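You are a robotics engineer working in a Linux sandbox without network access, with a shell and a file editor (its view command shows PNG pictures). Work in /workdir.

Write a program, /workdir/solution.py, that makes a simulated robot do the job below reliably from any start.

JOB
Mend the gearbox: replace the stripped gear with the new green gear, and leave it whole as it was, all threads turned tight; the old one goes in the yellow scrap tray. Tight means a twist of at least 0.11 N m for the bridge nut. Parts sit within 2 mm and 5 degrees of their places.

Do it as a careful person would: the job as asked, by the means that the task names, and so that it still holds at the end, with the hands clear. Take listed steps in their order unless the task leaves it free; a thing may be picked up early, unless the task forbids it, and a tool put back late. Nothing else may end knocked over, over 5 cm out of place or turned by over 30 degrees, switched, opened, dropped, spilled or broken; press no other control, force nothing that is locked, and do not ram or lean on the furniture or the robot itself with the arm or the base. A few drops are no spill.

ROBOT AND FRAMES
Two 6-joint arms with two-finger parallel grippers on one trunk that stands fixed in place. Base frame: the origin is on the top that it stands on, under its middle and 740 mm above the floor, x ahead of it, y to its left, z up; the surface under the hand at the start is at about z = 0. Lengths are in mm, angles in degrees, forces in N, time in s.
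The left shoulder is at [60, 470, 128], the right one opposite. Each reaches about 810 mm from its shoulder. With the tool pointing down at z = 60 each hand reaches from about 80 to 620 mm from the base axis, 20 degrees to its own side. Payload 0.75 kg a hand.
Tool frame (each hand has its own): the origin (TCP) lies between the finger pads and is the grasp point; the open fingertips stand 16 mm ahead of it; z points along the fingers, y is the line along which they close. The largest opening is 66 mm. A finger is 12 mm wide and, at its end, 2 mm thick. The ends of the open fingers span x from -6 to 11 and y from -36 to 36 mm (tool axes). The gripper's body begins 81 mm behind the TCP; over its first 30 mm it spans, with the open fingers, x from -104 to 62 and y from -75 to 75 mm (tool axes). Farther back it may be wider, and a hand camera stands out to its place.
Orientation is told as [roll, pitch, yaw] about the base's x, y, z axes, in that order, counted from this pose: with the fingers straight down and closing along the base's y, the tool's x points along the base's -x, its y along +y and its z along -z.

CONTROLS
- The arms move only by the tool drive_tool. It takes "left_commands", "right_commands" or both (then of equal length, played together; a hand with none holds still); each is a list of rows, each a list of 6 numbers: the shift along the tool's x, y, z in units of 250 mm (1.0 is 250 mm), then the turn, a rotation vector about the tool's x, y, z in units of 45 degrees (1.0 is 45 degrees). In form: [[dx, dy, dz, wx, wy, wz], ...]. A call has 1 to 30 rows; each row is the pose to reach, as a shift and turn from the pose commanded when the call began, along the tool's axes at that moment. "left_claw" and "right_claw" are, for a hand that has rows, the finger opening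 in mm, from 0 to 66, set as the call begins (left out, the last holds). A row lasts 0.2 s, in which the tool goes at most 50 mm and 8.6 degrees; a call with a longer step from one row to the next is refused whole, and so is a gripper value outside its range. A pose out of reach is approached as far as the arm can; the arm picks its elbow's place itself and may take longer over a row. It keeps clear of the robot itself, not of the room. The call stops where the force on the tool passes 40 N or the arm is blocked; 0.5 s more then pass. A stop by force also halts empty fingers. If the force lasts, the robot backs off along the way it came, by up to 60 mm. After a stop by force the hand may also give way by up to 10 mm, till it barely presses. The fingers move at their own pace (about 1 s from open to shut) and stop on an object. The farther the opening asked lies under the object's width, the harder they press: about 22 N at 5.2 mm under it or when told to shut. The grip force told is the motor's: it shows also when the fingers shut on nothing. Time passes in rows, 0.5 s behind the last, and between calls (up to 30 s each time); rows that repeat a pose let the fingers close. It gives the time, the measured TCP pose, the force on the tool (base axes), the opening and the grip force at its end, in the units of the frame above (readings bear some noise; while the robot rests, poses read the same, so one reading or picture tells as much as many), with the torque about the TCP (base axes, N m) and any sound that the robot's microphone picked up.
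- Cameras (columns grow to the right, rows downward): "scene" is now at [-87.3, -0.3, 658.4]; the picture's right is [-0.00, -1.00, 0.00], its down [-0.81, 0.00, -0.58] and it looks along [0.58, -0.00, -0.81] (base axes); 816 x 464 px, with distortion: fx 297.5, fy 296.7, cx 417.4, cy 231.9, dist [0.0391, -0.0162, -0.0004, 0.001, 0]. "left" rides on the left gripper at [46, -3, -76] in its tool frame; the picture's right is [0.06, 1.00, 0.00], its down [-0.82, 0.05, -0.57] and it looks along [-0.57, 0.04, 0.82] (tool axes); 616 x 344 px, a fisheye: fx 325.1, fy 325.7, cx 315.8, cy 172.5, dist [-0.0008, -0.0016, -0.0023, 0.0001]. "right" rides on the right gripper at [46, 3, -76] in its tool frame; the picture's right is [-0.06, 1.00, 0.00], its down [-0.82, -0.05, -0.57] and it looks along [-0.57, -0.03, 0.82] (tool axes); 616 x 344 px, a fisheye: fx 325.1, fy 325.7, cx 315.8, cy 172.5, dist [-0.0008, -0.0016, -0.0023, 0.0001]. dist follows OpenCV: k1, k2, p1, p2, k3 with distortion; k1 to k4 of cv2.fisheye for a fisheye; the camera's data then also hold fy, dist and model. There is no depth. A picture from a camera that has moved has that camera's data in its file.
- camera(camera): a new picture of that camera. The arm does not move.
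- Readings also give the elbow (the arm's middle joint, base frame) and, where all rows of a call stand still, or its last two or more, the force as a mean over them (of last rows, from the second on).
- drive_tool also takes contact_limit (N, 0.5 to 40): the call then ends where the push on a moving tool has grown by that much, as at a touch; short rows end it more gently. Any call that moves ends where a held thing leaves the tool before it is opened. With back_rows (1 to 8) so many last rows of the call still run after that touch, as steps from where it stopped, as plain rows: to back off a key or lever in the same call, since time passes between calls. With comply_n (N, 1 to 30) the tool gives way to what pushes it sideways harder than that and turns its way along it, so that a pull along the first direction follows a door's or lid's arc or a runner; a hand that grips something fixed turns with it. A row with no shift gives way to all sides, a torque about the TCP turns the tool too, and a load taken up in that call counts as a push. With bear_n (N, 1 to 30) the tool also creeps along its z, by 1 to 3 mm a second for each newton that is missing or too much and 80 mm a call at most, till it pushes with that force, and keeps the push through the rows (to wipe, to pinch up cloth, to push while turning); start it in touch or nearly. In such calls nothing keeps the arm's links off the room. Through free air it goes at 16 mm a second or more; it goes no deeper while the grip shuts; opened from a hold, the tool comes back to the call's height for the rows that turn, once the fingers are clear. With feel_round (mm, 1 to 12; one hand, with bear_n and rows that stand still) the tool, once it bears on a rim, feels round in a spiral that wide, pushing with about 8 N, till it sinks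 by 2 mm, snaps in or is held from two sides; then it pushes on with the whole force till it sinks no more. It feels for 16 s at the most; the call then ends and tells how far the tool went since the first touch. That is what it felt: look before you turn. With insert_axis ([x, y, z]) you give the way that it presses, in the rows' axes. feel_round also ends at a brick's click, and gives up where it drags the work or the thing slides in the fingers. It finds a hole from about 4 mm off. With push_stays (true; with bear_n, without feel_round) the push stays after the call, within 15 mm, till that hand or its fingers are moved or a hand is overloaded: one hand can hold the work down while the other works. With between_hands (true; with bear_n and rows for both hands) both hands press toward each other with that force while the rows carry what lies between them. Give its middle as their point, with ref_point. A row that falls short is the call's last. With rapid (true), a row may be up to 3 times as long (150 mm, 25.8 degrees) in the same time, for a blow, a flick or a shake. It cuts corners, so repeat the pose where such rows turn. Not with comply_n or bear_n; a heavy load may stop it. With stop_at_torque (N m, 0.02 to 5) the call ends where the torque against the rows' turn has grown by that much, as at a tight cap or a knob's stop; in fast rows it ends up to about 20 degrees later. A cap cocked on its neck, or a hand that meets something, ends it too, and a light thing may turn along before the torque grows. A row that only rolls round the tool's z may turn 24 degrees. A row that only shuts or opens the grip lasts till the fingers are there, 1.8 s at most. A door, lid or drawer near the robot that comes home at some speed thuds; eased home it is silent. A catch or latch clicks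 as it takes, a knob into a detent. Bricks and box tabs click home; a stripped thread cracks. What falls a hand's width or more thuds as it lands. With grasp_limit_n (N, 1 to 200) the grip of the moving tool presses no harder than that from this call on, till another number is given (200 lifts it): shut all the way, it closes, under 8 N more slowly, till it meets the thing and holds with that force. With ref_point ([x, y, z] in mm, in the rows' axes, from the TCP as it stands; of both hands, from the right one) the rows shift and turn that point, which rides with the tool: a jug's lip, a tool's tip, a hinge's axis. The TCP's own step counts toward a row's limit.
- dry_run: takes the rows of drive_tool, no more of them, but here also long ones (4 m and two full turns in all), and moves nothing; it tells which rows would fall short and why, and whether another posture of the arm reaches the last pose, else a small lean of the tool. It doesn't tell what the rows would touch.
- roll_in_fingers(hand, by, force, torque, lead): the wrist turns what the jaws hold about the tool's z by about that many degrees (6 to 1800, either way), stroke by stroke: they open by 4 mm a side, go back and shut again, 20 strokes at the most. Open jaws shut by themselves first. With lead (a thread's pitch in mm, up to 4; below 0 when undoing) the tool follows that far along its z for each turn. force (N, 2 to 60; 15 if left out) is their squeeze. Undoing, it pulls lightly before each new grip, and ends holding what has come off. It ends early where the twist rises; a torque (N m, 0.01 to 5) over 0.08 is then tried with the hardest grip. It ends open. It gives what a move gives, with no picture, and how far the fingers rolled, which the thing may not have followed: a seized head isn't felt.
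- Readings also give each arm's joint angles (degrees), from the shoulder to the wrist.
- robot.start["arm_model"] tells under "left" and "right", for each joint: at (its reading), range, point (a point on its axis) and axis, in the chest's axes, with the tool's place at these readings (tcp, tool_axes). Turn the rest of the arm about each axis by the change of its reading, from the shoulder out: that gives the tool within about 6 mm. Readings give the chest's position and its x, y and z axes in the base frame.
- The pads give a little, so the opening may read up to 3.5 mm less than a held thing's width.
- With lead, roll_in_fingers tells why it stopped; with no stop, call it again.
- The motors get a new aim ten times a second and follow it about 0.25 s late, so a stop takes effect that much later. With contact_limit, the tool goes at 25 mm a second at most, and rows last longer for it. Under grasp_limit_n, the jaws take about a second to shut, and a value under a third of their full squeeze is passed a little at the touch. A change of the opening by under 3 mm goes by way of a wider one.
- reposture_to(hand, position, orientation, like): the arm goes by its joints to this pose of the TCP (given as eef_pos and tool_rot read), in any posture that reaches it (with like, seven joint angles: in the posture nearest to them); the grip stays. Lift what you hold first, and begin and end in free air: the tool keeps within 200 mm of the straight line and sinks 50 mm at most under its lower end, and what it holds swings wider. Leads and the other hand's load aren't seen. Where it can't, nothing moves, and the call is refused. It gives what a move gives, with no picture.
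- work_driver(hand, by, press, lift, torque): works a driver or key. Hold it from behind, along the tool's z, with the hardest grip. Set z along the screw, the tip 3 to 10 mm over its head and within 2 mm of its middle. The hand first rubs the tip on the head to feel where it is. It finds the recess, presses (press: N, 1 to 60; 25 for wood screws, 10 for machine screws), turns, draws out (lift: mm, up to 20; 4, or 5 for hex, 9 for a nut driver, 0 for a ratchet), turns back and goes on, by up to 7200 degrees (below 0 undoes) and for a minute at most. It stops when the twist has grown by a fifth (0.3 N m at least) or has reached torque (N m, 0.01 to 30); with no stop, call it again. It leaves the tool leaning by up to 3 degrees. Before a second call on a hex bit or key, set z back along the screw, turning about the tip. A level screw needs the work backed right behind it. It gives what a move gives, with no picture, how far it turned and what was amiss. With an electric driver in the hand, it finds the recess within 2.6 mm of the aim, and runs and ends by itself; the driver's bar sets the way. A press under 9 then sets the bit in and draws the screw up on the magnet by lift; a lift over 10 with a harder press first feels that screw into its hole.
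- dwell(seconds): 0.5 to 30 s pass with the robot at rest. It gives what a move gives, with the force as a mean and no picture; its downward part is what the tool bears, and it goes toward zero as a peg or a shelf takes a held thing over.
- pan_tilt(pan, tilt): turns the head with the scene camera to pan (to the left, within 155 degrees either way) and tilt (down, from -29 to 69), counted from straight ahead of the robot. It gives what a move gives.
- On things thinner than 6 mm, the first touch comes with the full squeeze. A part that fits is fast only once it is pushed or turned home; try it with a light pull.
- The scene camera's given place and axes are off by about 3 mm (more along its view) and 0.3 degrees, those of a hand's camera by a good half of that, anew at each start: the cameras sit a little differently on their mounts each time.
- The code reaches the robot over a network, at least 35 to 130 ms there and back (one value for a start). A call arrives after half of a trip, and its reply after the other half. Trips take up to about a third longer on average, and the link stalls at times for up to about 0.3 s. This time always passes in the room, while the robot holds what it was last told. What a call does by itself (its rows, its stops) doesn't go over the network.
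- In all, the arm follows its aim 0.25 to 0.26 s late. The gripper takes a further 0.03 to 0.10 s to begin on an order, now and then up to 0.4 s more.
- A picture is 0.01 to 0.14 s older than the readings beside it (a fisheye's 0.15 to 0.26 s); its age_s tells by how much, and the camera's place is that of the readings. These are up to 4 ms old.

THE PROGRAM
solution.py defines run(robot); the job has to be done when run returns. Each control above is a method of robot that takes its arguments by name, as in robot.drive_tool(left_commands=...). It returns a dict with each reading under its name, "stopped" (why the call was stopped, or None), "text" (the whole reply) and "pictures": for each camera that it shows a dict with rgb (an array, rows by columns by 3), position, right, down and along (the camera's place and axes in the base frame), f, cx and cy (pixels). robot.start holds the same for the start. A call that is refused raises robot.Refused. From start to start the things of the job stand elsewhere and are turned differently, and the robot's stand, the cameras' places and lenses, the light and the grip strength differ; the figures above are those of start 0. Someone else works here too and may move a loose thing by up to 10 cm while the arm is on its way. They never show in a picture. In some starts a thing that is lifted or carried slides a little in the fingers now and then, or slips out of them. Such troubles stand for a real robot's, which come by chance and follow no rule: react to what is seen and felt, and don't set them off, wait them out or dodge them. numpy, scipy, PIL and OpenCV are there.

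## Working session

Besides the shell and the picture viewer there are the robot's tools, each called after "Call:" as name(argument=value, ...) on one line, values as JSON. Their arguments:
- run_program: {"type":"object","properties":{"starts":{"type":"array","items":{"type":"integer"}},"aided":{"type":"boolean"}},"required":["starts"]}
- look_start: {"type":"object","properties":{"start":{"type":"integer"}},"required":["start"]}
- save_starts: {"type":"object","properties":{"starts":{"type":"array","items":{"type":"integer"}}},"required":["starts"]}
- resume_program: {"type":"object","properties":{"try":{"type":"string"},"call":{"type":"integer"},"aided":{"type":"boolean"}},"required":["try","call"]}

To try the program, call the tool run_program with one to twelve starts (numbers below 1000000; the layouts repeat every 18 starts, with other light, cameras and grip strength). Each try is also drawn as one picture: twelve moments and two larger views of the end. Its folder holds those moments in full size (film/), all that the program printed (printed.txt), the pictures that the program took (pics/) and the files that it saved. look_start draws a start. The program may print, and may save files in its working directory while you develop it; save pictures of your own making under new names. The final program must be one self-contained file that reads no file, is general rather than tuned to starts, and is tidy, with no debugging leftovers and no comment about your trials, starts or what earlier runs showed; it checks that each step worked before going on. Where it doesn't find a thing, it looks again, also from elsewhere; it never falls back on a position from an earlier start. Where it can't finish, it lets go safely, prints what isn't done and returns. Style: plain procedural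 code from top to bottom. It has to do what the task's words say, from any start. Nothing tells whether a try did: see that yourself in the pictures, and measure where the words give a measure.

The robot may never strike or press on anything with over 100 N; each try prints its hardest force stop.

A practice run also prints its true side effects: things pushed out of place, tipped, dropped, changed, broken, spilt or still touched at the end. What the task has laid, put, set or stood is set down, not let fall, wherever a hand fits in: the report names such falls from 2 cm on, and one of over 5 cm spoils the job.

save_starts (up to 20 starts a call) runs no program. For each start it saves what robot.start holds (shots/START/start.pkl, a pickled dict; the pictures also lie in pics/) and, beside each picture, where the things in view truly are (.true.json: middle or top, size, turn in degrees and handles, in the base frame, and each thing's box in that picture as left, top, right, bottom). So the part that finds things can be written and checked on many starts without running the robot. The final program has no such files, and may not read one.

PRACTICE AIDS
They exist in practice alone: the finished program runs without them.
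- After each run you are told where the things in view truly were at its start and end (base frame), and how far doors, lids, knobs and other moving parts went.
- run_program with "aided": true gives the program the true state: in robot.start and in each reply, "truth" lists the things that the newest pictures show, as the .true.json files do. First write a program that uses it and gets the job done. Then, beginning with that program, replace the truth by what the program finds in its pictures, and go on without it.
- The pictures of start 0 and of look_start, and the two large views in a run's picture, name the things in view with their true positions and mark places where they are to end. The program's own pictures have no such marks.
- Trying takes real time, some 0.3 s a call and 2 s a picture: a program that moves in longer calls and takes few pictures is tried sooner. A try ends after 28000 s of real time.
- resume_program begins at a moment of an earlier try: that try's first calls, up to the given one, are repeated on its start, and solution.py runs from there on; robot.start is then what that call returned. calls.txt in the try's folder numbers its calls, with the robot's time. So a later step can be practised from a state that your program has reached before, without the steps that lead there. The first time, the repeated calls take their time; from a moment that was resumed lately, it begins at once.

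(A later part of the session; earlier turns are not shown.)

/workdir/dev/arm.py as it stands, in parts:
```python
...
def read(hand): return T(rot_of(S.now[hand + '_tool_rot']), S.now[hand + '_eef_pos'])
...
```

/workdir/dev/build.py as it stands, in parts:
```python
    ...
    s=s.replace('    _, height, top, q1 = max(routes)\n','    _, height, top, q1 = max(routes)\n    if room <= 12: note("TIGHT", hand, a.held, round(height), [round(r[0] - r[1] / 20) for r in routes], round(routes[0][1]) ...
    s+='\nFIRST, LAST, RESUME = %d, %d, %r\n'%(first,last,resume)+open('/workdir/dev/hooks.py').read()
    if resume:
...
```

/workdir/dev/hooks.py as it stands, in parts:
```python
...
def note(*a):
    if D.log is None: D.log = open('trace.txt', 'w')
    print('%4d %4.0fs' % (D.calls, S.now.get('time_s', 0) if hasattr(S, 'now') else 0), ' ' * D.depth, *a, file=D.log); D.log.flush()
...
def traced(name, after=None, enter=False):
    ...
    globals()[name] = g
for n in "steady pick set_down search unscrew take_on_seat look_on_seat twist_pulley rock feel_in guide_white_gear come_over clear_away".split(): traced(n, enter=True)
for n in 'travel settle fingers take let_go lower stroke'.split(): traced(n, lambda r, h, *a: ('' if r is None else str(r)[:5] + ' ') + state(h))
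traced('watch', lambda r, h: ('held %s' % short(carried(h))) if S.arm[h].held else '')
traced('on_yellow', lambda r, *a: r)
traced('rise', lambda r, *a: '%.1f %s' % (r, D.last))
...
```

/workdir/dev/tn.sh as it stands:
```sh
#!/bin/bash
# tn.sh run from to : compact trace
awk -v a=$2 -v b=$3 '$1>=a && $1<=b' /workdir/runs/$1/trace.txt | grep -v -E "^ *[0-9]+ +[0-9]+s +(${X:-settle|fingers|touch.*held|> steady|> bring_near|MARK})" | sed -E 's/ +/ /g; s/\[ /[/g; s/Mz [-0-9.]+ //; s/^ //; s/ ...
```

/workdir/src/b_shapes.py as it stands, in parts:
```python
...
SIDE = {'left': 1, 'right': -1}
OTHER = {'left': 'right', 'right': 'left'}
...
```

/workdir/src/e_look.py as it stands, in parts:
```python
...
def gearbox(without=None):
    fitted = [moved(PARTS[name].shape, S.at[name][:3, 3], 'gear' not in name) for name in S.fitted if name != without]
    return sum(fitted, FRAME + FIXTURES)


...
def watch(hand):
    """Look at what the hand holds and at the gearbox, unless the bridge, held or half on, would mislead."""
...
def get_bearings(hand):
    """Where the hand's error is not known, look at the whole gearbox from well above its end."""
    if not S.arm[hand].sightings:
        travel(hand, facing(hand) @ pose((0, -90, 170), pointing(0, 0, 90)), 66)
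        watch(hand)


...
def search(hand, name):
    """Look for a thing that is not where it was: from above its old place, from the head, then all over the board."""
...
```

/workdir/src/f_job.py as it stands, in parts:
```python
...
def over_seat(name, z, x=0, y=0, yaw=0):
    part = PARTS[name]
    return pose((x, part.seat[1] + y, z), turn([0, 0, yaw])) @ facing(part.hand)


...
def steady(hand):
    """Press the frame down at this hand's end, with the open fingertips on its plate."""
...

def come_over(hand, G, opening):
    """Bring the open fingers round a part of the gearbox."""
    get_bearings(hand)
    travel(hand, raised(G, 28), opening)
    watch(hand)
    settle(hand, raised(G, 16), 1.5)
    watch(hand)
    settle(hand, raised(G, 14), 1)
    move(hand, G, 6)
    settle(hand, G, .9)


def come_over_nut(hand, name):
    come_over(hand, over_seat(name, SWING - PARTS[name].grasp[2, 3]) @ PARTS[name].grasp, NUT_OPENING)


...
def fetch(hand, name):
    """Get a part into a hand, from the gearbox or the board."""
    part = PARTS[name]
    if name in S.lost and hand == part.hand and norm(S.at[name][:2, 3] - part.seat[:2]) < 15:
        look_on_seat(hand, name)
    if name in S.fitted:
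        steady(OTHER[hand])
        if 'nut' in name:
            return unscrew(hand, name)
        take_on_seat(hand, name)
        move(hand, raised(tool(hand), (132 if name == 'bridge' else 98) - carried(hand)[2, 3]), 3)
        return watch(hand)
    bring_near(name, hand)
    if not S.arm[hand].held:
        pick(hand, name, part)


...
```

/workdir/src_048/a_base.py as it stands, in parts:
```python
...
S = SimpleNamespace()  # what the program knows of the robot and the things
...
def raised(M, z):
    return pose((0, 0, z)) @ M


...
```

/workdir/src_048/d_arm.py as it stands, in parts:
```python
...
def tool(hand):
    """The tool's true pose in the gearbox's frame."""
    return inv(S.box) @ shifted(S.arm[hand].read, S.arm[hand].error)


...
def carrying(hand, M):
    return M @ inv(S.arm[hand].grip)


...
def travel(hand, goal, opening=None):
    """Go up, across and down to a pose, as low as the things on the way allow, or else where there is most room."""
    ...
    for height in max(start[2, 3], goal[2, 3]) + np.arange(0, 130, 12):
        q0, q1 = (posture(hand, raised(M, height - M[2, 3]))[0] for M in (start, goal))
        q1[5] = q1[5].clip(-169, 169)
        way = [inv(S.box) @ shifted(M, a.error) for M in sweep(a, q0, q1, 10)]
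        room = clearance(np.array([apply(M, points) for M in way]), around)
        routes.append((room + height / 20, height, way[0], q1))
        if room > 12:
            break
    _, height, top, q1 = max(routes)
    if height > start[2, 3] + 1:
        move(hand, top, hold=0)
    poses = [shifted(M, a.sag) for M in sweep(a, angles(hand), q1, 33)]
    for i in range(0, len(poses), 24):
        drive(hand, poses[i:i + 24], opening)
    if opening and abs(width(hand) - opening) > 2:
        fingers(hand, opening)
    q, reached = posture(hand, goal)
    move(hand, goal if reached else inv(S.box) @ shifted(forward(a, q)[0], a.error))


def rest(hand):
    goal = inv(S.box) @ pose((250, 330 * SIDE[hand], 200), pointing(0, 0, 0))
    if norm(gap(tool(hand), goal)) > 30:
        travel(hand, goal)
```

```bash
cd /workdir && python3 - <<'E'
import re,glob,numpy as np
for d in sorted(glob.glob('runs/048_*')):
    L=open(d+'/trace.txt').read().split('\n'); out=[]; cur=[]
    for i,l in enumerate(L):
        m=re.search(r'spin -2.5 .*Mz (\S+)',l)
        if m: cur.append(float(m.group(1)))
        elif cur: out.append(cur); cur=[]
    w=[re.search(r'held \[([^\]]*)\]',L[i+k]).group(1).split() for i,l in enumerate(L) if re.search(r'lower \w+ 86.0 ->',l) for k in [next(k for k in range(1,6) if 'watch' in L[i+k])]]
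    w=np.array(w,float).reshape(-1,3)
    st=[np.array(re.search(r'touch \[([^\]]*)\]',l).group(1).split(),float) for l in L if re.search(r'touch .* w (4[12]|5[34])\.\d$',l)]
    print(d[-3:],[' '.join('%.2f'%x for x in c)[:].replace('0.','.') for c in out],'nut',np.c_[np.hypot(w[:,0],abs(w[:,1])-90),w[:,2]].round(1).tolist(),'steady x',[(round(p[0]),round(p[2])) for p in st])
E
```

```text
184 ['.27 .26 .27 .15 .21 .30', '.25 .25 .23 .22 .29 .32'] nut [[0.8, 90.8], [0.4, 90.2]] steady x [(0, 73), (-1, 73), (-4, 97), (-6, 94), (0, 73), (-3, 96)]
185 [] nut [] steady x [(0, 73), (-2, 71), (-2, 99), (-6, 94)]
186 ['.24 .29 .30', '.34'] nut [[0.5, 90.4], [1.6, 91.5]] steady x [(0, 72), (0, 73), (-1, 98), (-4, 96), (-2, 72), (-4, 95)]
187 ['.26 .25 .23 .27 .22 .18 .14 .14', '.24 .27 .28 .22 .18 .16 .13 .15'] nut [[1.5, 91.4], [1.1, 91.5]] steady x [(0, 73), (0, 72), (-4, 97), (-3, 96), (0, 73), (-4, 94)]
188 ['.15 .20 .27 .35', '.10 .21 .25 .32'] nut [[0.2, 89.5], [1.1, 91.5]] steady x [(-1, 72), (0, 73), (-4, 96), (-5, 95), (-1, 72), (-5, 95)]
189 ['.23 .28 .28 .29 .33', '.25 .31'] nut [[0.7, 90.5], [0.6, 91.9]] steady x [(-1, 71), (0, 72), (-3, 96), (-5, 93), (-1, 71), (-3, 94)]
190 ['.26 .28 .29 .31', '.25 .30'] nut [[0.7, 88.6], [0.6, 91.4]] steady x [(1, 73), (-1, 72), (-1, 97), (-4, 95), (-2, 72), (-6, 94), (0, 73), (-4, 96)]
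191 ['.22 .27 .27 .27 .29 .26 .30', '.23 .28 .23 .29 .27 .24 .30'] nut [[1.7, 88.9], [0.7, 91.6]] steady x [(1, 74), (-1, 72), (-4, 99), (-4, 92), (1, 73), (-3, 98)]
192 ['.29 .32', '.31'] nut [[0.5, 90.2], [0.9, 92.1]] steady x [(1, 72), (0, 73), (-3, 95), (-3, 96), (1, 72), (-2, 93)]
193 ['.30', '.23 .33'] nut [[0.3, 90.0], [0.6, 91.6]] steady x [(0, 73), (0, 73), (-5, 98), (-5, 96), (0, 73), (-4, 96)]
194 ['.28 .32', '.28 .30'] nut [[0.8, 91.0], [0.7, 91.8]] steady x [(2, 71), (-1, 72), (-1, 97), (-6, 93), (1, 71), (-2, 95)]
195 ['.19 -.02 .19 .18 .10 .16 .07 .12', '.27 .27 .27 .31', '.25 .30'] nut [[0.7, 90.6], [1.0, 90.6]] steady x [(0, 72), (-1, 72), (-1, 98), (-5, 93), (-2, 71), (-3, 94), (1, 72), (-2, 95)]
```

```bash
cd /workdir && python3 - <<'E'
def rep(a,b):
    global s
    assert s.count(a)==1,a
    s=s.replace(a,b)
p='src/d_arm.py'; s=open(p).read()
rep("""    _, height, top, q1 = max(routes)
""","""    _, height, top, q1 = max(routes)
    if room <= 12 and S.arm[OTHER[hand]].steadying:
        rest(OTHER[hand])
        return travel(hand, goal, opening)
""")
open(p,'w').write(s)
p='src/f_job.py'; s=open(p).read()
rep('''def come_over(hand, G, opening):
    """Bring the open fingers round a part of the gearbox."""
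    get_bearings(hand)
    travel(hand, raised(G, 28), opening)
    watch(hand)
''','''def approach(hand, goal, opening=None):
    """Go to a pose over the gearbox and look. The other hand steadies the frame as soon as it has room to."""
    if tool(hand)[1, 3] * SIDE[hand] > -25:
        steady(OTHER[hand])
    get_bearings(hand)
    travel(hand, goal, opening)
    steady(OTHER[hand])
    watch(hand)


def come_over(hand, G, opening):
    """Bring the open fingers round a part of the gearbox."""
    approach(hand, raised(G, 28), opening)
''')
rep("""        steady(OTHER[hand])
        if 'nut' in name:
""","""        if 'nut' in name:
""")
rep("""    steady(OTHER[hand])
    get_bearings(hand)
    travel(hand, carrying(hand, over_seat(name, height)))
    watch(hand)
""","""    approach(hand, carrying(hand, over_seat(name, height)))
""")
rep("""        steady(OTHER[hand])
        come_over_nut(hand, name)
""","""        come_over_nut(hand, name)
""")
open(p,'w').write(s)
p='dev/hooks.py'; s=open(p).read()
rep('"steady pick','"rest approach pick')
s=s.replace("traced('on_yellow'","_steady = steady\ndef steady(hand):\n    if not (S.arm[hand].steadying and S.now[hand + '_ft_force'][2] > 4): note('> steady', hand)\n    return _steady(hand)\ntraced('on_yellow'")
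open(p,'w').write(s)
E
python3 dev/build.py
```

```text
(no output)
```

Call:
run_program(starts=[196,197,198,199,200,201,202,203,209,210,212,213], aided=true)

```text
start 196: the program ran to its end; ended at 905 s after 627 calls; force stops 0; side effects: none; picture: runs/050_start196/film.png
truly, at the start (base frame, mm): blue gear middle [350.0, -63.0, 62.0], turned -90.0 degrees; green gear middle [268.0, -284.0, 30.0], turned -64.0 degrees; white gear middle [350.0, -132.0, 77.0], turned -90.0 degrees; bearing bridge middle [350.0, -90.0, 88.0], turned -90.0 degrees; bridge nut middle [350.0, 0.0, 91.0], turned -90.0 degrees; bridge nut middle [350.0, -180.0, 91.0], turned -90.0 degrees; output pulley middle [350.0, -132.0, 99.0], turned -90.0 degrees; stripped gear middle [350.0, -97.0, 66.0], turned -90.0 degrees; yellow scrap tray top [370.0, 94.0, 22.0], turned -77.0 degrees; gearbox frame middle [350.0, -90.0, 56.0], turned -90.0 degrees; motor pinion middle [350.0, -28.0, 59.0], turned to 0.0 degrees (shut 0.0, open 360.0); yellow scrap tray middle [370.0, 94.0, 29.0], turned -77.0 degrees; cream project board middle [365.0, -90.0, 16.0], turned -90.0 degrees; gearbox leaflet middle [640.0, -73.0, 133.0], turned -90.0 degrees
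truly, at the end (base frame, mm): blue gear middle [350.0, -63.0, 62.0], turned -90.0 degrees; green gear middle [350.0, -97.0, 66.0], turned 0.0 degrees; white gear middle [350.0, -132.0, 77.0], turned -85.0 degrees; bearing bridge middle [350.0, -90.0, 88.0], turned -90.0 degrees; bridge nut middle [350.0, 0.0, 91.0], turned 43.0 degrees; bridge nut middle [350.0, -180.0, 91.0], turned 50.0 degrees; output pulley middle [350.0, -132.0, 99.0], turned -85.0 degrees; stripped gear middle [371.0, 89.0, 34.0], turned -134.0 degrees; yellow scrap tray top [370.0, 94.0, 22.0], turned -77.0 degrees; gearbox frame middle [350.0, -90.0, 56.0], turned -90.0 degrees; yellow scrap tray middle [370.0, 94.0, 29.0], turned -77.0 degrees; cream project board middle [365.0, -90.0, 16.0], turned -90.0 degrees; motor pinion middle [350.0, -29.0, 59.0], turned to 0.0 degrees (shut 0.0, open 360.0)
truly, parts that move: motor pinion turns from 0 (shut) to 360 (open) degrees: 0 at the start, 0 to 0 on the way, 0 at the end
time 905 calls 627

start 197: the program ran to its end; ended at 1090 s after 746 calls; force stops 0; side effects: none; picture: runs/050_start197/film.png
truly, at the start (base frame, mm): blue gear middle [350.0, -63.0, 62.0], turned -90.0 degrees; green gear middle [333.0, -327.0, 30.0], turned -94.0 degrees; white gear middle [350.0, -132.0, 77.0], turned -90.0 degrees; bearing bridge middle [350.0, -90.0, 88.0], turned -90.0 degrees; bridge nut middle [350.0, 0.0, 91.0], turned -90.0 degrees; bridge nut middle [350.0, -180.0, 91.0], turned -90.0 degrees; output pulley middle [350.0, -132.0, 99.0], turned -90.0 degrees; stripped gear middle [350.0, -97.0, 66.0], turned -90.0 degrees; yellow scrap tray top [435.0, 125.0, 22.0], turned -90.0 degrees; motor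 pinion middle [350.0, -28.0, 59.0], turned to 0.0 degrees (shut 0.0, open 360.0); yellow scrap tray middle [435.0, 125.0, 29.0], turned -90.0 degrees; gearbox frame middle [350.0, -90.0, 56.0], turned -90.0 degrees; cream project board middle [365.0, -90.0, 16.0], turned -90.0 degrees; gearbox leaflet middle [635.0, -90.0, 133.0], turned -90.0 degrees
truly, at the end (base frame, mm): blue gear middle [350.0, -62.0, 62.0], turned -90.0 degrees; green gear middle [350.0, -97.0, 66.0], turned -90.0 degrees; white gear middle [349.0, -131.0, 77.0], turned -92.0 degrees; bearing bridge middle [350.0, -89.0, 88.0], turned -90.0 degrees; bridge nut middle [350.0, 0.0, 91.0], turned 40.0 degrees; bridge nut middle [349.0, -180.0, 91.0], turned 31.0 degrees; output pulley middle [349.0, -131.0, 99.0], turned -92.0 degrees; stripped gear middle [438.0, 122.0, 34.0], turned -121.0 degrees; yellow scrap tray top [435.0, 125.0, 22.0], turned -90.0 degrees; gearbox frame middle [350.0, -90.0, 56.0], turned -90.0 degrees; yellow scrap tray middle [435.0, 125.0, 29.0], turned -90.0 degrees; cream project board middle [365.0, -90.0, 16.0], turned -90.0 degrees; motor pinion middle [350.0, -28.0, 59.0], turned to -0.0 degrees (shut 0.0, open 360.0)
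truly, parts that move: motor pinion turns from 0 (shut) to 360 (open) degrees: 0 at the start, 0 to 0 on the way, -0 at the end
Setback: the left nut does not go on
time 1090 calls 746

start 198: the program ran to its end; ended at 872 s after 600 calls; force stops 0; side effects: none; picture: runs/050_start198/film.png
truly, at the start (base frame, mm): blue gear middle [250.0, -13.0, 62.0], turned -90.0 degrees; green gear middle [286.0, -258.0, 30.0], turned 105.0 degrees; white gear middle [250.0, -82.0, 77.0], turned -90.0 degrees; bearing bridge middle [250.0, -40.0, 88.0], turned -90.0 degrees; bridge nut middle [250.0, 50.0, 91.0], turned -90.0 degrees; bridge nut middle [250.0, -130.0, 91.0], turned -90.0 degrees; output pulley middle [250.0, -82.0, 99.0], turned -90.0 degrees; stripped gear middle [250.0, -47.0, 66.0], turned -90.0 degrees; yellow scrap tray top [335.0, 175.0, 22.0], turned -90.0 degrees; gearbox frame middle [250.0, -40.0, 56.0], turned -90.0 degrees; motor pinion middle [250.0, 22.0, 59.0], turned to 0.0 degrees (shut 0.0, open 360.0); yellow scrap tray middle [335.0, 175.0, 29.0], turned -90.0 degrees; cream project board middle [265.0, -40.0, 16.0], turned -90.0 degrees; gearbox leaflet middle [542.0, -32.0, 133.0], turned -89.0 degrees
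truly, at the end (base frame, mm): blue gear middle [250.0, -12.0, 62.0], turned -90.0 degrees; green gear middle [250.0, -47.0, 66.0], turned 106.0 degrees; white gear middle [250.0, -81.0, 77.0], turned -84.0 degrees; bearing bridge middle [250.0, -39.0, 88.0], turned -90.0 degrees; bridge nut middle [250.0, 51.0, 91.0], turned 39.0 degrees; bridge nut middle [250.0, -129.0, 91.0], turned 53.0 degrees; output pulley middle [250.0, -81.0, 99.0], turned -84.0 degrees; stripped gear middle [333.0, 174.0, 34.0], turned -135.0 degrees; yellow scrap tray top [335.0, 175.0, 22.0], turned -90.0 degrees; yellow scrap tray middle [335.0, 175.0, 29.0], turned -90.0 degrees; motor pinion middle [250.0, 22.0, 59.0], turned to 0.0 degrees (shut 0.0, open 360.0); gearbox frame middle [250.0, -39.0, 56.0], turned -90.0 degrees; cream project board middle [265.0, -40.0, 16.0], turned -90.0 degrees; gearbox leaflet middle [542.0, -32.0, 133.0], turned -89.0 degrees
truly, parts that move: motor pinion turns from 0 (shut) to 360 (open) degrees: 0 at the start, 0 to 0 on the way, 0 at the end
time 872 calls 600

start 199: the program ran to its end; ended at 910 s after 648 calls; force stops 0; side effects: none; picture: runs/050_start199/film.png
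truly, at the start (base frame, mm): blue gear middle [350.0, -13.0, 62.0], turned -90.0 degrees; green gear middle [336.0, -252.0, 30.0], turned -56.0 degrees; white gear middle [350.0, -81.0, 77.0], turned -90.0 degrees; bearing bridge middle [350.0, -40.0, 88.0], turned -90.0 degrees; bridge nut middle [350.0, 50.0, 91.0], turned -90.0 degrees; bridge nut middle [350.0, -130.0, 91.0], turned -90.0 degrees; output pulley middle [350.0, -81.0, 99.0], turned -90.0 degrees; stripped gear middle [350.0, -47.0, 66.0], turned -90.0 degrees; yellow scrap tray top [435.0, 175.0, 22.0], turned -90.0 degrees; gearbox frame middle [350.0, -40.0, 56.0], turned -90.0 degrees; motor pinion middle [350.0, 22.0, 59.0], turned to 0.0 degrees (shut 0.0, open 360.0); yellow scrap tray middle [435.0, 175.0, 29.0], turned -90.0 degrees; cream project board middle [365.0, -40.0, 16.0], turned -90.0 degrees; gearbox leaflet middle [635.0, -40.0, 133.0], turned -90.0 degrees
truly, at the end (base frame, mm): blue gear middle [350.0, -12.0, 62.0], turned -90.0 degrees; green gear middle [350.0, -47.0, 66.0], turned -60.0 degrees; white gear middle [350.0, -81.0, 77.0], turned -90.0 degrees; bearing bridge middle [350.0, -39.0, 88.0], turned -91.0 degrees; bridge nut middle [350.0, 51.0, 91.0], turned 49.0 degrees; bridge nut middle [350.0, -129.0, 91.0], turned 62.0 degrees; output pulley middle [350.0, -81.0, 99.0], turned -90.0 degrees; stripped gear middle [433.0, 176.0, 34.0], turned -135.0 degrees; yellow scrap tray top [435.0, 175.0, 22.0], turned -90.0 degrees; yellow scrap tray middle [435.0, 175.0, 29.0], turned -90.0 degrees; gearbox frame middle [350.0, -39.0, 56.0], turned -90.0 degrees; motor pinion middle [350.0, 22.0, 59.0], turned to -0.0 degrees (shut 0.0, open 360.0); cream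 project board middle [365.0, -40.0, 16.0], turned -90.0 degrees
truly, parts that move: motor pinion turns from 0 (shut) to 360 (open) degrees: 0 at the start, 0 to 0 on the way, -0 at the end
time 910 calls 648

start 200: the program ran to its end; ended at 912 s after 669 calls; force stops 0; side effects: none; picture: runs/050_start200/film.png
truly, at the start (base frame, mm): blue gear middle [350.0, -13.0, 62.0], turned -90.0 degrees; green gear middle [374.0, -196.0, 30.0], turned -151.0 degrees; white gear middle [350.0, -82.0, 77.0], turned -90.0 degrees; bearing bridge middle [350.0, -40.0, 88.0], turned -90.0 degrees; bridge nut middle [350.0, 50.0, 91.0], turned -90.0 degrees; bridge nut middle [350.0, -130.0, 91.0], turned -90.0 degrees; output pulley middle [350.0, -82.0, 99.0], turned -90.0 degrees; stripped gear middle [350.0, -47.0, 66.0], turned -90.0 degrees; yellow scrap tray top [435.0, 175.0, 22.0], turned -90.0 degrees; motor pinion middle [350.0, 22.0, 59.0], turned to 0.0 degrees (shut 0.0, open 360.0); gearbox frame middle [350.0, -40.0, 56.0], turned -90.0 degrees; yellow scrap tray middle [435.0, 175.0, 29.0], turned -90.0 degrees; cream project board middle [365.0, -40.0, 16.0], turned -90.0 degrees; gearbox leaflet middle [641.0, -52.0, 133.0], turned -90.0 degrees
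truly, at the end (base frame, mm): blue gear middle [350.0, -12.0, 62.0], turned -90.0 degrees; green gear middle [350.0, -47.0, 66.0], turned -134.0 degrees; white gear middle [350.0, -81.0, 77.0], turned -89.0 degrees; bearing bridge middle [350.0, -39.0, 88.0], turned -90.0 degrees; bridge nut middle [350.0, 50.0, 91.0], turned 32.0 degrees; bridge nut middle [350.0, -130.0, 91.0], turned 36.0 degrees; output pulley middle [350.0, -81.0, 99.0], turned -89.0 degrees; stripped gear middle [435.0, 174.0, 34.0], turned -105.0 degrees; yellow scrap tray top [435.0, 175.0, 22.0], turned -90.0 degrees; yellow scrap tray middle [435.0, 175.0, 29.0], turned -90.0 degrees; motor pinion middle [350.0, 22.0, 59.0], turned to 0.0 degrees (shut 0.0, open 360.0); gearbox frame middle [350.0, -40.0, 56.0], turned -90.0 degrees; cream project board middle [365.0, -40.0, 16.0], turned -90.0 degrees
truly, parts that move: motor pinion turns from 0 (shut) to 360 (open) degrees: 0 at the start, 0 to 0 on the way, 0 at the end
time 912 calls 669

start 201: the program ran to its end; ended at 971 s after 652 calls; force stops 0; side effects: none; picture: runs/050_start201/film.png
truly, at the start (base frame, mm): blue gear middle [300.0, -63.0, 62.0], turned -90.0 degrees; green gear middle [230.0, -338.0, 30.0], turned 14.0 degrees; white gear middle [300.0, -132.0, 77.0], turned -90.0 degrees; bearing bridge middle [300.0, -90.0, 88.0], turned -90.0 degrees; bridge nut middle [300.0, 0.0, 91.0], turned -90.0 degrees; bridge nut middle [300.0, -180.0, 91.0], turned -90.0 degrees; output pulley middle [300.0, -132.0, 99.0], turned -90.0 degrees; stripped gear middle [300.0, -97.0, 66.0], turned -90.0 degrees; yellow scrap tray top [385.0, 125.0, 22.0], turned -90.0 degrees; gearbox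 frame middle [300.0, -90.0, 56.0], turned -90.0 degrees; motor pinion middle [300.0, -28.0, 59.0], turned to 0.0 degrees (shut 0.0, open 360.0); yellow scrap tray middle [385.0, 125.0, 29.0], turned -90.0 degrees; cream project board middle [315.0, -90.0, 16.0], turned -90.0 degrees; gearbox leaflet middle [585.0, -90.0, 133.0], turned -90.0 degrees
truly, at the end (base frame, mm): blue gear middle [300.0, -63.0, 62.0], turned -90.0 degrees; green gear middle [300.0, -97.0, 66.0], turned 74.0 degrees; white gear middle [300.0, -131.0, 77.0], turned -98.0 degrees; bearing bridge middle [300.0, -90.0, 88.0], turned -90.0 degrees; bridge nut middle [300.0, 0.0, 91.0], turned -75.0 degrees; bridge nut middle [299.0, -180.0, 91.0], turned 36.0 degrees; output pulley middle [300.0, -131.0, 99.0], turned -98.0 degrees; stripped gear middle [385.0, 123.0, 34.0], turned -164.0 degrees; yellow scrap tray top [385.0, 125.0, 22.0], turned -90.0 degrees; gearbox frame middle [300.0, -90.0, 56.0], turned -90.0 degrees; yellow scrap tray middle [385.0, 125.0, 29.0], turned -90.0 degrees; cream project board middle [315.0, -90.0, 16.0], turned -90.0 degrees; motor pinion middle [300.0, -28.0, 59.0], turned to 0.0 degrees (shut 0.0, open 360.0); gearbox leaflet middle [585.0, -90.0, 133.0], turned -90.0 degrees
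truly, parts that move: motor pinion turns from 0 (shut) to 360 (open) degrees: 0 at the start, 0 to 0 on the way, 0 at the end
time 971 calls 652

start 202: the program ran to its end; ended at 880 s after 597 calls; force stops 0; side effects: none; picture: runs/050_start202/film.png
truly, at the start (base frame, mm): blue gear middle [350.0, -13.0, 62.0], turned -90.0 degrees; green gear middle [299.0, -324.0, 30.0], turned -90.0 degrees; white gear middle [350.0, -82.0, 77.0], turned -90.0 degrees; bearing bridge middle [350.0, -40.0, 88.0], turned -90.0 degrees; bridge nut middle [350.0, 50.0, 91.0], turned -90.0 degrees; bridge nut middle [350.0, -130.0, 91.0], turned -90.0 degrees; output pulley middle [350.0, -82.0, 99.0], turned -90.0 degrees; stripped gear middle [350.0, -47.0, 66.0], turned -90.0 degrees; yellow scrap tray top [435.0, 175.0, 22.0], turned -90.0 degrees; motor pinion middle [350.0, 22.0, 59.0], turned to 0.0 degrees (shut 0.0, open 360.0); gearbox frame middle [350.0, -40.0, 56.0], turned -90.0 degrees; yellow scrap tray middle [435.0, 175.0, 29.0], turned -90.0 degrees; cream project board middle [365.0, -40.0, 16.0], turned -90.0 degrees; gearbox leaflet middle [635.0, -40.0, 133.0], turned -90.0 degrees
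truly, at the end (base frame, mm): blue gear middle [350.0, -12.0, 62.0], turned -90.0 degrees; green gear middle [350.0, -47.0, 66.0], turned -91.0 degrees; white gear middle [350.0, -81.0, 77.0], turned -29.0 degrees; bearing bridge middle [350.0, -39.0, 88.0], turned -90.0 degrees; bridge nut middle [351.0, 50.0, 91.0], turned 0.0 degrees; bridge nut middle [350.0, -130.0, 91.0], turned 30.0 degrees; output pulley middle [350.0, -81.0, 99.0], turned -29.0 degrees; stripped gear middle [435.0, 174.0, 34.0], turned -151.0 degrees; yellow scrap tray top [435.0, 175.0, 22.0], turned -90.0 degrees; yellow scrap tray middle [435.0, 175.0, 29.0], turned -90.0 degrees; motor pinion middle [350.0, 22.0, 59.0], turned to -0.0 degrees (shut 0.0, open 360.0); gearbox frame middle [350.0, -40.0, 56.0], turned -90.0 degrees; cream project board middle [365.0, -40.0, 16.0], turned -90.0 degrees
truly, parts that move: motor pinion turns from 0 (shut) to 360 (open) degrees: 0 at the start, 0 to 0 on the way, -0 at the end
time 880 calls 597

start 203: the program ran to its end; ended at 875 s after 583 calls; force stops 0; side effects: none; picture: runs/050_start203/film.png
truly, at the start (base frame, mm): blue gear middle [250.0, -13.0, 62.0], turned -90.0 degrees; green gear middle [304.0, -261.0, 30.0], turned 135.0 degrees; white gear middle [250.0, -82.0, 77.0], turned -90.0 degrees; bearing bridge middle [250.0, -40.0, 88.0], turned -90.0 degrees; bridge nut middle [250.0, 50.0, 91.0], turned -90.0 degrees; bridge nut middle [250.0, -130.0, 91.0], turned -90.0 degrees; output pulley middle [250.0, -82.0, 99.0], turned -90.0 degrees; stripped gear middle [250.0, -47.0, 66.0], turned -90.0 degrees; yellow scrap tray top [335.0, 175.0, 22.0], turned -90.0 degrees; gearbox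 frame middle [250.0, -40.0, 56.0], turned -90.0 degrees; motor pinion middle [250.0, 22.0, 59.0], turned to 0.0 degrees (shut 0.0, open 360.0); cream project board middle [265.0, -40.0, 16.0], turned -90.0 degrees; gearbox leaflet middle [542.0, -57.0, 133.0], turned -91.0 degrees; yellow scrap tray middle [335.0, 175.0, 29.0], turned -90.0 degrees
truly, at the end (base frame, mm): blue gear middle [250.0, -13.0, 62.0], turned -91.0 degrees; green gear middle [250.0, -47.0, 66.0], turned 135.0 degrees; white gear middle [250.0, -81.0, 77.0], turned -80.0 degrees; bearing bridge middle [250.0, -40.0, 88.0], turned -90.0 degrees; bridge nut middle [250.0, 50.0, 91.0], turned 38.0 degrees; bridge nut middle [250.0, -130.0, 91.0], turned 22.0 degrees; output pulley middle [250.0, -81.0, 99.0], turned -80.0 degrees; stripped gear middle [336.0, 173.0, 34.0], turned -134.0 degrees; yellow scrap tray top [335.0, 175.0, 22.0], turned -90.0 degrees; yellow scrap tray middle [335.0, 175.0, 29.0], turned -90.0 degrees; gearbox frame middle [250.0, -40.0, 56.0], turned -90.0 degrees; motor pinion middle [250.0, 22.0, 59.0], turned to 0.0 degrees (shut 0.0, open 360.0); cream project board middle [265.0, -40.0, 16.0], turned -90.0 degrees; gearbox leaflet middle [542.0, -57.0, 133.0], turned -91.0 degrees
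truly, parts that move: motor pinion turns from 0 (shut) to 360 (open) degrees: 0 at the start, 0 to 0 on the way, 0 at the end
time 875 calls 583

start 209: the program ran to its end; ended at 946 s after 636 calls; force stops 0; side effects: none; picture: runs/050_start209/film.png
truly, at the start (base frame, mm): blue gear middle [300.0, -63.0, 62.0], turned -90.0 degrees; green gear middle [359.0, -295.0, 30.0], turned 25.0 degrees; white gear middle [300.0, -132.0, 77.0], turned -90.0 degrees; bearing bridge middle [300.0, -90.0, 88.0], turned -90.0 degrees; bridge nut middle [300.0, 0.0, 91.0], turned -90.0 degrees; bridge nut middle [300.0, -180.0, 91.0], turned -90.0 degrees; output pulley middle [300.0, -132.0, 99.0], turned -90.0 degrees; stripped gear middle [300.0, -97.0, 66.0], turned -90.0 degrees; yellow scrap tray top [385.0, 125.0, 22.0], turned -90.0 degrees; motor pinion middle [300.0, -28.0, 59.0], turned to 0.0 degrees (shut 0.0, open 360.0); yellow scrap tray middle [385.0, 125.0, 29.0], turned -90.0 degrees; gearbox frame middle [300.0, -90.0, 56.0], turned -90.0 degrees; cream project board middle [315.0, -90.0, 16.0], turned -90.0 degrees; gearbox leaflet middle [585.0, -90.0, 133.0], turned -90.0 degrees
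truly, at the end (base frame, mm): blue gear middle [300.0, -62.0, 62.0], turned -87.0 degrees; green gear middle [300.0, -97.0, 66.0], turned 101.0 degrees; white gear middle [300.0, -131.0, 77.0], turned -93.0 degrees; bearing bridge middle [300.0, -89.0, 88.0], turned -90.0 degrees; bridge nut middle [300.0, 0.0, 91.0], turned 18.0 degrees; bridge nut middle [300.0, -180.0, 91.0], turned 20.0 degrees; output pulley middle [300.0, -131.0, 99.0], turned -93.0 degrees; stripped gear middle [384.0, 126.0, 34.0], turned -165.0 degrees; yellow scrap tray top [385.0, 125.0, 22.0], turned -90.0 degrees; gearbox frame middle [300.0, -90.0, 56.0], turned -90.0 degrees; yellow scrap tray middle [385.0, 125.0, 29.0], turned -90.0 degrees; cream project board middle [315.0, -90.0, 16.0], turned -90.0 degrees; motor pinion middle [300.0, -28.0, 59.0], turned to -0.9 degrees (shut 0.0, open 360.0); gearbox leaflet middle [585.0, -90.0, 133.0], turned -90.0 degrees
truly, parts that move: motor pinion turns from 0 (shut) to 360 (open) degrees: 0 at the start, -0.9 to 0 on the way, -0.9 at the end
time 946 calls 636

start 210: the program ran to its end; ended at 912 s after 621 calls; force stops 0; side effects: none; picture: runs/050_start210/film.png
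truly, at the start (base frame, mm): blue gear middle [350.0, 37.0, 62.0], turned -90.0 degrees; green gear middle [250.0, 108.0, 30.0], turned -26.0 degrees; white gear middle [350.0, -32.0, 77.0], turned -90.0 degrees; bearing bridge middle [350.0, 10.0, 88.0], turned -90.0 degrees; bridge nut middle [350.0, 100.0, 91.0], turned -90.0 degrees; bridge nut middle [350.0, -80.0, 91.0], turned -90.0 degrees; output pulley middle [350.0, -32.0, 99.0], turned -90.0 degrees; stripped gear middle [350.0, 3.0, 66.0], turned -90.0 degrees; yellow scrap tray top [435.0, 225.0, 22.0], turned -90.0 degrees; gearbox frame middle [350.0, 10.0, 56.0], turned -90.0 degrees; motor pinion middle [350.0, 72.0, 59.0], turned to -0.0 degrees (shut 0.0, open 360.0); cream project board middle [365.0, 10.0, 16.0], turned -90.0 degrees; yellow scrap tray middle [435.0, 225.0, 29.0], turned -90.0 degrees; gearbox leaflet middle [635.0, 10.0, 133.0], turned -90.0 degrees
truly, at the end (base frame, mm): blue gear middle [350.0, 36.0, 62.0], turned -90.0 degrees; green gear middle [350.0, 2.0, 66.0], turned -30.0 degrees; white gear middle [350.0, -32.0, 77.0], turned -72.0 degrees; bearing bridge middle [350.0, 9.0, 88.0], turned -90.0 degrees; bridge nut middle [351.0, 100.0, 91.0], turned 51.0 degrees; bridge nut middle [350.0, -80.0, 91.0], turned 56.0 degrees; output pulley middle [350.0, -32.0, 99.0], turned -72.0 degrees; stripped gear middle [433.0, 223.0, 34.0], turned -134.0 degrees; yellow scrap tray top [435.0, 225.0, 22.0], turned -90.0 degrees; yellow scrap tray middle [435.0, 225.0, 29.0], turned -90.0 degrees; motor pinion middle [350.0, 71.0, 59.0], turned to 0.0 degrees (shut 0.0, open 360.0); gearbox frame middle [350.0, 10.0, 56.0], turned -90.0 degrees; cream project board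 middle [365.0, 10.0, 16.0], turned -90.0 degrees; yellow duster middle [134.0, -721.0, 23.0], its own corners [[193.0, -819.0, 13.0], [104.0, -807.0, 20.0], [11.0, -637.0, 21.0], [243.0, -643.0, 29.0]], 37% lying open
truly, parts that move: motor pinion turns from 0 (shut) to 360 (open) degrees: -0 at the start, -0 to -0 on the way, 0 at the end
Setback: the bridge slipped out of the fingers
time 912 calls 621

start 212: the program ran to its end; ended at 900 s after 611 calls; force stops 0; side effects: none; picture: runs/050_start212/film.png
truly, at the start (base frame, mm): blue gear middle [300.0, -63.0, 62.0], turned -90.0 degrees; green gear middle [390.0, -192.0, 30.0], turned -91.0 degrees; white gear middle [300.0, -132.0, 77.0], turned -90.0 degrees; bearing bridge middle [300.0, -90.0, 88.0], turned -90.0 degrees; bridge nut middle [300.0, 0.0, 91.0], turned -90.0 degrees; bridge nut middle [300.0, -180.0, 91.0], turned -90.0 degrees; output pulley middle [300.0, -132.0, 99.0], turned -90.0 degrees; stripped gear middle [300.0, -97.0, 66.0], turned -90.0 degrees; yellow scrap tray top [385.0, 125.0, 22.0], turned -90.0 degrees; yellow scrap tray middle [385.0, 125.0, 29.0], turned -90.0 degrees; motor pinion middle [300.0, -28.0, 59.0], turned to 0.0 degrees (shut 0.0, open 360.0); gearbox frame middle [300.0, -90.0, 56.0], turned -90.0 degrees; cream project board middle [315.0, -90.0, 16.0], turned -90.0 degrees; gearbox leaflet middle [588.0, -107.0, 133.0], turned -90.0 degrees
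truly, at the end (base frame, mm): blue gear middle [300.0, -63.0, 62.0], turned -90.0 degrees; green gear middle [300.0, -97.0, 66.0], turned -120.0 degrees; white gear middle [299.0, -132.0, 77.0], turned -95.0 degrees; bearing bridge middle [300.0, -90.0, 88.0], turned -90.0 degrees; bridge nut middle [300.0, 0.0, 91.0], turned 40.0 degrees; bridge nut middle [299.0, -180.0, 91.0], turned -17.0 degrees; output pulley middle [299.0, -132.0, 99.0], turned -95.0 degrees; stripped gear middle [387.0, 120.0, 34.0], turned -16.0 degrees; yellow scrap tray top [385.0, 125.0, 22.0], turned -90.0 degrees; gearbox frame middle [300.0, -90.0, 56.0], turned -90.0 degrees; yellow scrap tray middle [385.0, 125.0, 29.0], turned -90.0 degrees; cream project board middle [315.0, -90.0, 16.0], turned -90.0 degrees; motor pinion middle [300.0, -29.0, 59.0], turned to -0.0 degrees (shut 0.0, open 360.0); gearbox leaflet middle [588.0, -107.0, 133.0], turned -90.0 degrees
truly, parts that move: motor pinion turns from 0 (shut) to 360 (open) degrees: 0 at the start, 0 to 0 on the way, -0 at the end
Setback: the old gear meets something where it is to lie
time 900 calls 611

start 213: the program ran to its end; ended at 917 s after 627 calls; force stops 0; side effects: none; picture: runs/050_start213/film.png
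truly, at the start (base frame, mm): blue gear middle [350.0, -13.0, 62.0], turned -90.0 degrees; green gear middle [436.0, 34.0, 30.0], turned -169.0 degrees; white gear middle [350.0, -81.0, 77.0], turned -90.0 degrees; bearing bridge middle [350.0, -40.0, 88.0], turned -90.0 degrees; bridge nut middle [350.0, 50.0, 91.0], turned -90.0 degrees; bridge nut middle [350.0, -130.0, 91.0], turned -90.0 degrees; output pulley middle [350.0, -81.0, 99.0], turned -90.0 degrees; stripped gear middle [350.0, -47.0, 66.0], turned -90.0 degrees; yellow scrap tray top [393.0, 137.0, 22.0], turned -86.0 degrees; motor pinion middle [350.0, 22.0, 59.0], turned to -0.0 degrees (shut 0.0, open 360.0); yellow scrap tray middle [393.0, 137.0, 29.0], turned -86.0 degrees; gearbox frame middle [350.0, -40.0, 56.0], turned -90.0 degrees; cream project board middle [365.0, -40.0, 16.0], turned -90.0 degrees; gearbox leaflet middle [640.0, -53.0, 133.0], turned -89.0 degrees
truly, at the end (base frame, mm): blue gear middle [350.0, -12.0, 62.0], turned -90.0 degrees; green gear middle [350.0, -46.0, 66.0], turned -105.0 degrees; white gear middle [349.0, -81.0, 77.0], turned -83.0 degrees; bearing bridge middle [350.0, -39.0, 88.0], turned -90.0 degrees; bridge nut middle [350.0, 51.0, 91.0], turned 38.0 degrees; bridge nut middle [349.0, -129.0, 91.0], turned 59.0 degrees; output pulley middle [349.0, -81.0, 99.0], turned -83.0 degrees; stripped gear middle [393.0, 137.0, 34.0], turned -150.0 degrees; yellow scrap tray top [393.0, 137.0, 22.0], turned -86.0 degrees; yellow scrap tray middle [393.0, 137.0, 29.0], turned -86.0 degrees; gearbox frame middle [350.0, -39.0, 56.0], turned -90.0 degrees; motor pinion middle [350.0, 22.0, 59.0], turned to -0.0 degrees (shut 0.0, open 360.0); cream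 project board middle [365.0, -40.0, 16.0], turned -90.0 degrees
truly, parts that move: motor pinion turns from 0 (shut) to 360 (open) degrees: -0 at the start, -0 to -0 on the way, -0 at the end
time 917 calls 627
```

```bash
cd /workdir && cat > dev/stat.py <<'E'
import re,glob,sys,numpy as np
for d in sorted(glob.glob('/workdir/runs/%s_*'%sys.argv[1])):
    T=open(d+'/trace.txt').read(); L=T.split('\n'); out=[]; cur=[]
    for i,l in enumerate(L):
        m=re.search(r'spin -2.5 .*Mz (\S+)',l)
        if m: cur.append(float(m.group(1)))
        elif cur: out.append(cur); cur=[]
    w=[re.search(r'held \[([^\]]*)\]',L[i+k]).group(1).split() for i,l in enumerate(L) if re.search(r'lower \w+ 86.0 ->',l) for k in [next(k for k in range(1,6) if 'watch' in L[i+k])]]
    w=np.array(w,float).reshape(-1,3)
    print(d[-3:],[' '.join('%.2f'%x for x in c)[:].replace('0.','.') for c in out],'nut',np.c_[np.hypot(w[:,0],abs(w[:,1])-90),w[:,2]].round(1).tolist(),*['%s %d'%(k.strip('> '),T.count(k)) for k in ('TIGHT','> rock','> twist',' lower ','> search','> steady','-1.0 ->') if T.count(k)])
E
python3 dev/stat.py 050; grep -n SETBACK runs/050_*/trace.txt; X="centre|stroke|spin|fingers|watch|settle|touch" W=170 dev/tn.sh 050_start197 525 605 | head -50
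```

```text
196 ['.20 .20 .18 .02 .06 .10 .11 .14', '.26 .24 .28 .29 .32', '.31'] nut [[0.7, 90.5], [0.6, 91.0]] TIGHT 1 lower 9 steady 5
197 ['.27 .22 .25 .21 .21 .16 .16 .12', '.17 .22 .27 .33'] nut [[0.5, 90.3], [1.7, 92.0]] TIGHT 1 lower 27 steady 4
198 ['.29 .28 .33', '.15 .24 .32'] nut [[0.5, 89.2], [0.3, 91.4]] twist 1 lower 10 steady 3
199 ['.27 .28 .27 .02 .22 .34', '.29 .25 .29 .30'] nut [[1.0, 91.2], [0.5, 90.9]] lower 11 steady 3
200 ['.21 .24 .26 .29 .29 .29 .25 .26', '.17 .18 .25 .07 .09 .08 .06 .09', '.24 .27 .26 .27 .29 .25 .22 .24'] nut [[0.7, 90.5], [1.0, 91.7]] rock 1 lower 10 steady 4
201 ['.20 .26 .27 .31', '.18 .30'] nut [[0.4, 89.5], [1.1, 92.6]] TIGHT 1 lower 9 steady 4
202 ['.22 .24 .32', '.20 .29 .36'] nut [[0.8, 90.6], [0.3, 91.1]] lower 10 steady 3
203 ['.23 .26 .28 .33', '.22 .25 .31'] nut [[0.2, 90.5], [0.8, 91.7]] lower 11 steady 3
209 ['.20 .22 .26 .25 .33', '.19 .22 .28 .34'] nut [[1.1, 91.5], [1.3, 90.8]] TIGHT 1 lower 13 steady 4
210 ['.29 .31', '.25 .38'] nut [[1.0, 90.8], [0.9, 90.9]] lower 11 search 1 steady 5
212 ['.20 .17 .18 .15 .22 .28 .06 .11', '.20 .29 .27 .29 .24 .25 .21 .20'] nut [[0.7, 90.6], [1.5, 91.2]] lower 9 steady 3
213 ['.22 .22 .27 .27 .24 .26 .26 .22', '.13 .24 .34'] nut [[1.1, 91.1], [1.6, 90.0]] lower 9 steady 3
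runs/050_start197/trace.txt:565: 588  866s  SETBACK the left nut does not go on
runs/050_start210/trace.txt:325: 317  462s  SETBACK the bridge slipped out of the fingers
runs/050_start212/trace.txt:586: 570  851s  SETBACK the old gear meets something where it is to lie
526 travel left -> [-0.3 88.9 127.2] yaw -89.5 F[-4.3 6.5 -1.5] w 17.5 held [-0.2 87.9 106.4][-0.1 -0.2 -179.7]
527 TRUE  bridge nut [0, 90, 110] y70 t3; 
527 inspect left -> 0.96/24 0.64/16 0.56/14 0.96/24 off [0. -1.6 -0.8 -2.1 -0.1 0.4]
527 sight left -> True 0.84/109 err [6.7 0.7 1.7 1. -2. 0.3]
532 TRUE  bridge nut [1, 92, 101] y69 t3; 
532 inspect left -> 0.81/21 0.78/21 0.37/10 0.81/21 off [-0. -1.2 -1.3 -1.6 -0.1 0.4]
532 sight left -> True 0.51/46 err [6.9 1.1 1.7 1. -2. 0.2]
534 > feel_in left 95.3 6.0
535 lower left 89.3 -0.3 0.6 -> 93.78 [-0.7 90. 113.5] yaw -89.5 F[5.9 -9.3 3.5] w 17.5 held [-0.6 89.2 93.8][0.6 -1. -180. ]
536 lower left 87.8 -0.3 0.6 -> 93.58 [-0.8 90.1 113.3] yaw -89.9 F[-2.7 4. 3.5] w 17.5 held [-0.7 89.2 93.6][-0.8 1.3 179.7]
539 lower left 89.3 -0.9 2.0 -> 98.38 [-0.4 92.7 118.1] yaw -89.7 F[3. -3.1 5.1] w 17.5 held [-0.3 91.8 98.4][-0.8 1.4 179.9]
543 lower left 89.3 1.2 -0.1 -> 98.28 [2.1 90.2 118. ] yaw -89.3 F[1.2 -3. 11.4] w 17.5 held [2.2 89.5 98.3][0.8 -0.7 -179.8]
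547 lower left 89.3 -2.0 0.0 -> 93.88 [-0.8 90. 113.6] yaw -89.4 F[4.9 -6.1 5. ] w 17.5 held [-0.7 89.1 93.9][0.6 -1.1 -179.9]
548 lower left 87.9 -2.0 0.0 -> 93.78 [-0.9 89.9 113.5] yaw -89.5 F[-2.3 3. 3.2] w 17.5 held [-0.8 89. 93.8][0.8 -1.3 -179.9]
552 lower left 89.3 0.7 2.3 -> 96.99 [-0.5 91. 116.7] yaw -89.8 F[-0.3 -2.8 1.6] w 17.5 held [-0.4 90. 97. ][-0.6 1.6 179.8]
556 lower left 89.3 0.2 -1.5 -> 93.67 [-0.1 89.7 113.4] yaw -89.4 F[4.9 -5.2 3.7] w 17.5 held [-0.1 89.1 93.7][0.2 -0.2 -179.9]
557 lower left 87.7 0.2 -1.5 -> 93.57 [-0.2 89.6 113.3] yaw -89.4 F[0.9 -1.2 9. ] w 17.5 held [-0.2 88.9 93.6][0.3 -0.4 -179.9]
561 lower left 89.3 -2.2 1.9 -> 98.28 [-2.8 93.1 118. ] yaw -89.4 F[2.7 -5. 7.4] w 17.5 held [-2.8 92.3 98.3][0.5 -0.7 -179.9]
565 lower left 89.3 2.1 0.9 -> 98.48 [2.8 91.9 118.2] yaw -89.6 F[3.1 -3.9 2.5] w 17.5 held [2.9 91. 98.5][0.8 -1.3 -180. ]
569 lower left 89.3 -1.9 -1.4 -> 93.57 [-0.7 89.9 113.3] yaw -89.3 F[4.4 -5. 4.8] w 17.5 held [-0.7 89.2 93.6][0.3 -0.4 -179.8]
570 lower left 87.6 -1.9 -1.4 -> 93.38 [-0.8 89.9 113.1] yaw -89.3 F[3.2 -3.2 11.5] w 17.5 held [-0.7 89. 93.4][0.8 -1.1 -179.8]
574 lower left 89.3 -0.4 3.3 -> 97.68 [-0.6 94.7 117.4] yaw -89.6 F[0.3 -1.7 10.4] w 17.5 held [-0.6 94. 97.7][-0.5 0.7 179.9]
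578 lower left 89.3 1.8 -1.4 -> 93.38 [0. 89.8 113.1] yaw -89.8 F[3.7 -7.4 3.4] w 17.5 held [0. 89.1 93.4][0. 0.7 179.7]
579 lower left 87.4 1.8 -1.4 -> 93.28 [0. 89.8 113. ] yaw -89.7 F[-6.2 8. 3.2] w 17.5 held [0. 89.1 93.3][0. 0.5 179.8]
583 lower left 89.3 -3.3 0.7 -> 97.88 [-3. 90. 117.6] yaw -89.5 F[1.3 -3.2 11.4] w 17.5 held [-2.9 89.2 97.9][0.5 -1. -180. ]
587 lower left 89.3 2.1 2.7 -> 97.88 [2.5 92.4 117.6] yaw -89.5 F[4.4 -7. 5.4] w 17.5 held [2.6 91.6 97.9][0.8 -0.8 -180. ]
588 SETBACK the left nut does not go on
588 STEP 8 screw_on left nut
588 > set_down left
591 travel left -> [-88.1 139.7 69.1] yaw -89.6 F[-0.8 -0.8 1.6] w 17.5 held [-88.1 139.1 49.4][-0.4 0.3 180. ]
592 TRUE green gear [-1, -7, 66] y-89 t0;  bridge nut [-87, 142, 52] y67 t0; bridge nut [-1, -89, 91] y31 t0;  
592 inspect left -> 1.00/28 1.00/28 1.00/28 1.00/28 off [0.1 -2.2 -0.1 -2.7 -0.1 0.2]
597 let_go left 30.5 -> [-87.6 141.3 41. ] yaw -89.8 F[-0.6 0.1 -1.4] w 30.5
599 TRUE bridge nut [-87, 143, 24] y67 t0
599 locate left left nut 35.0 -> True 0.81/43 [-87.4 141.5 20.4][0.2 0.2 180. ]
599 > pick left left nut
602 travel left 34.0 -> [-86.6 140.8 86.2] yaw -90.1 F[3. -4.9 0.2] w 33.6
603 locate left left nut 35.0 -> True 0.70/38 [-86.9 140.1 20.6][0.2 0.2 179.7]
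```

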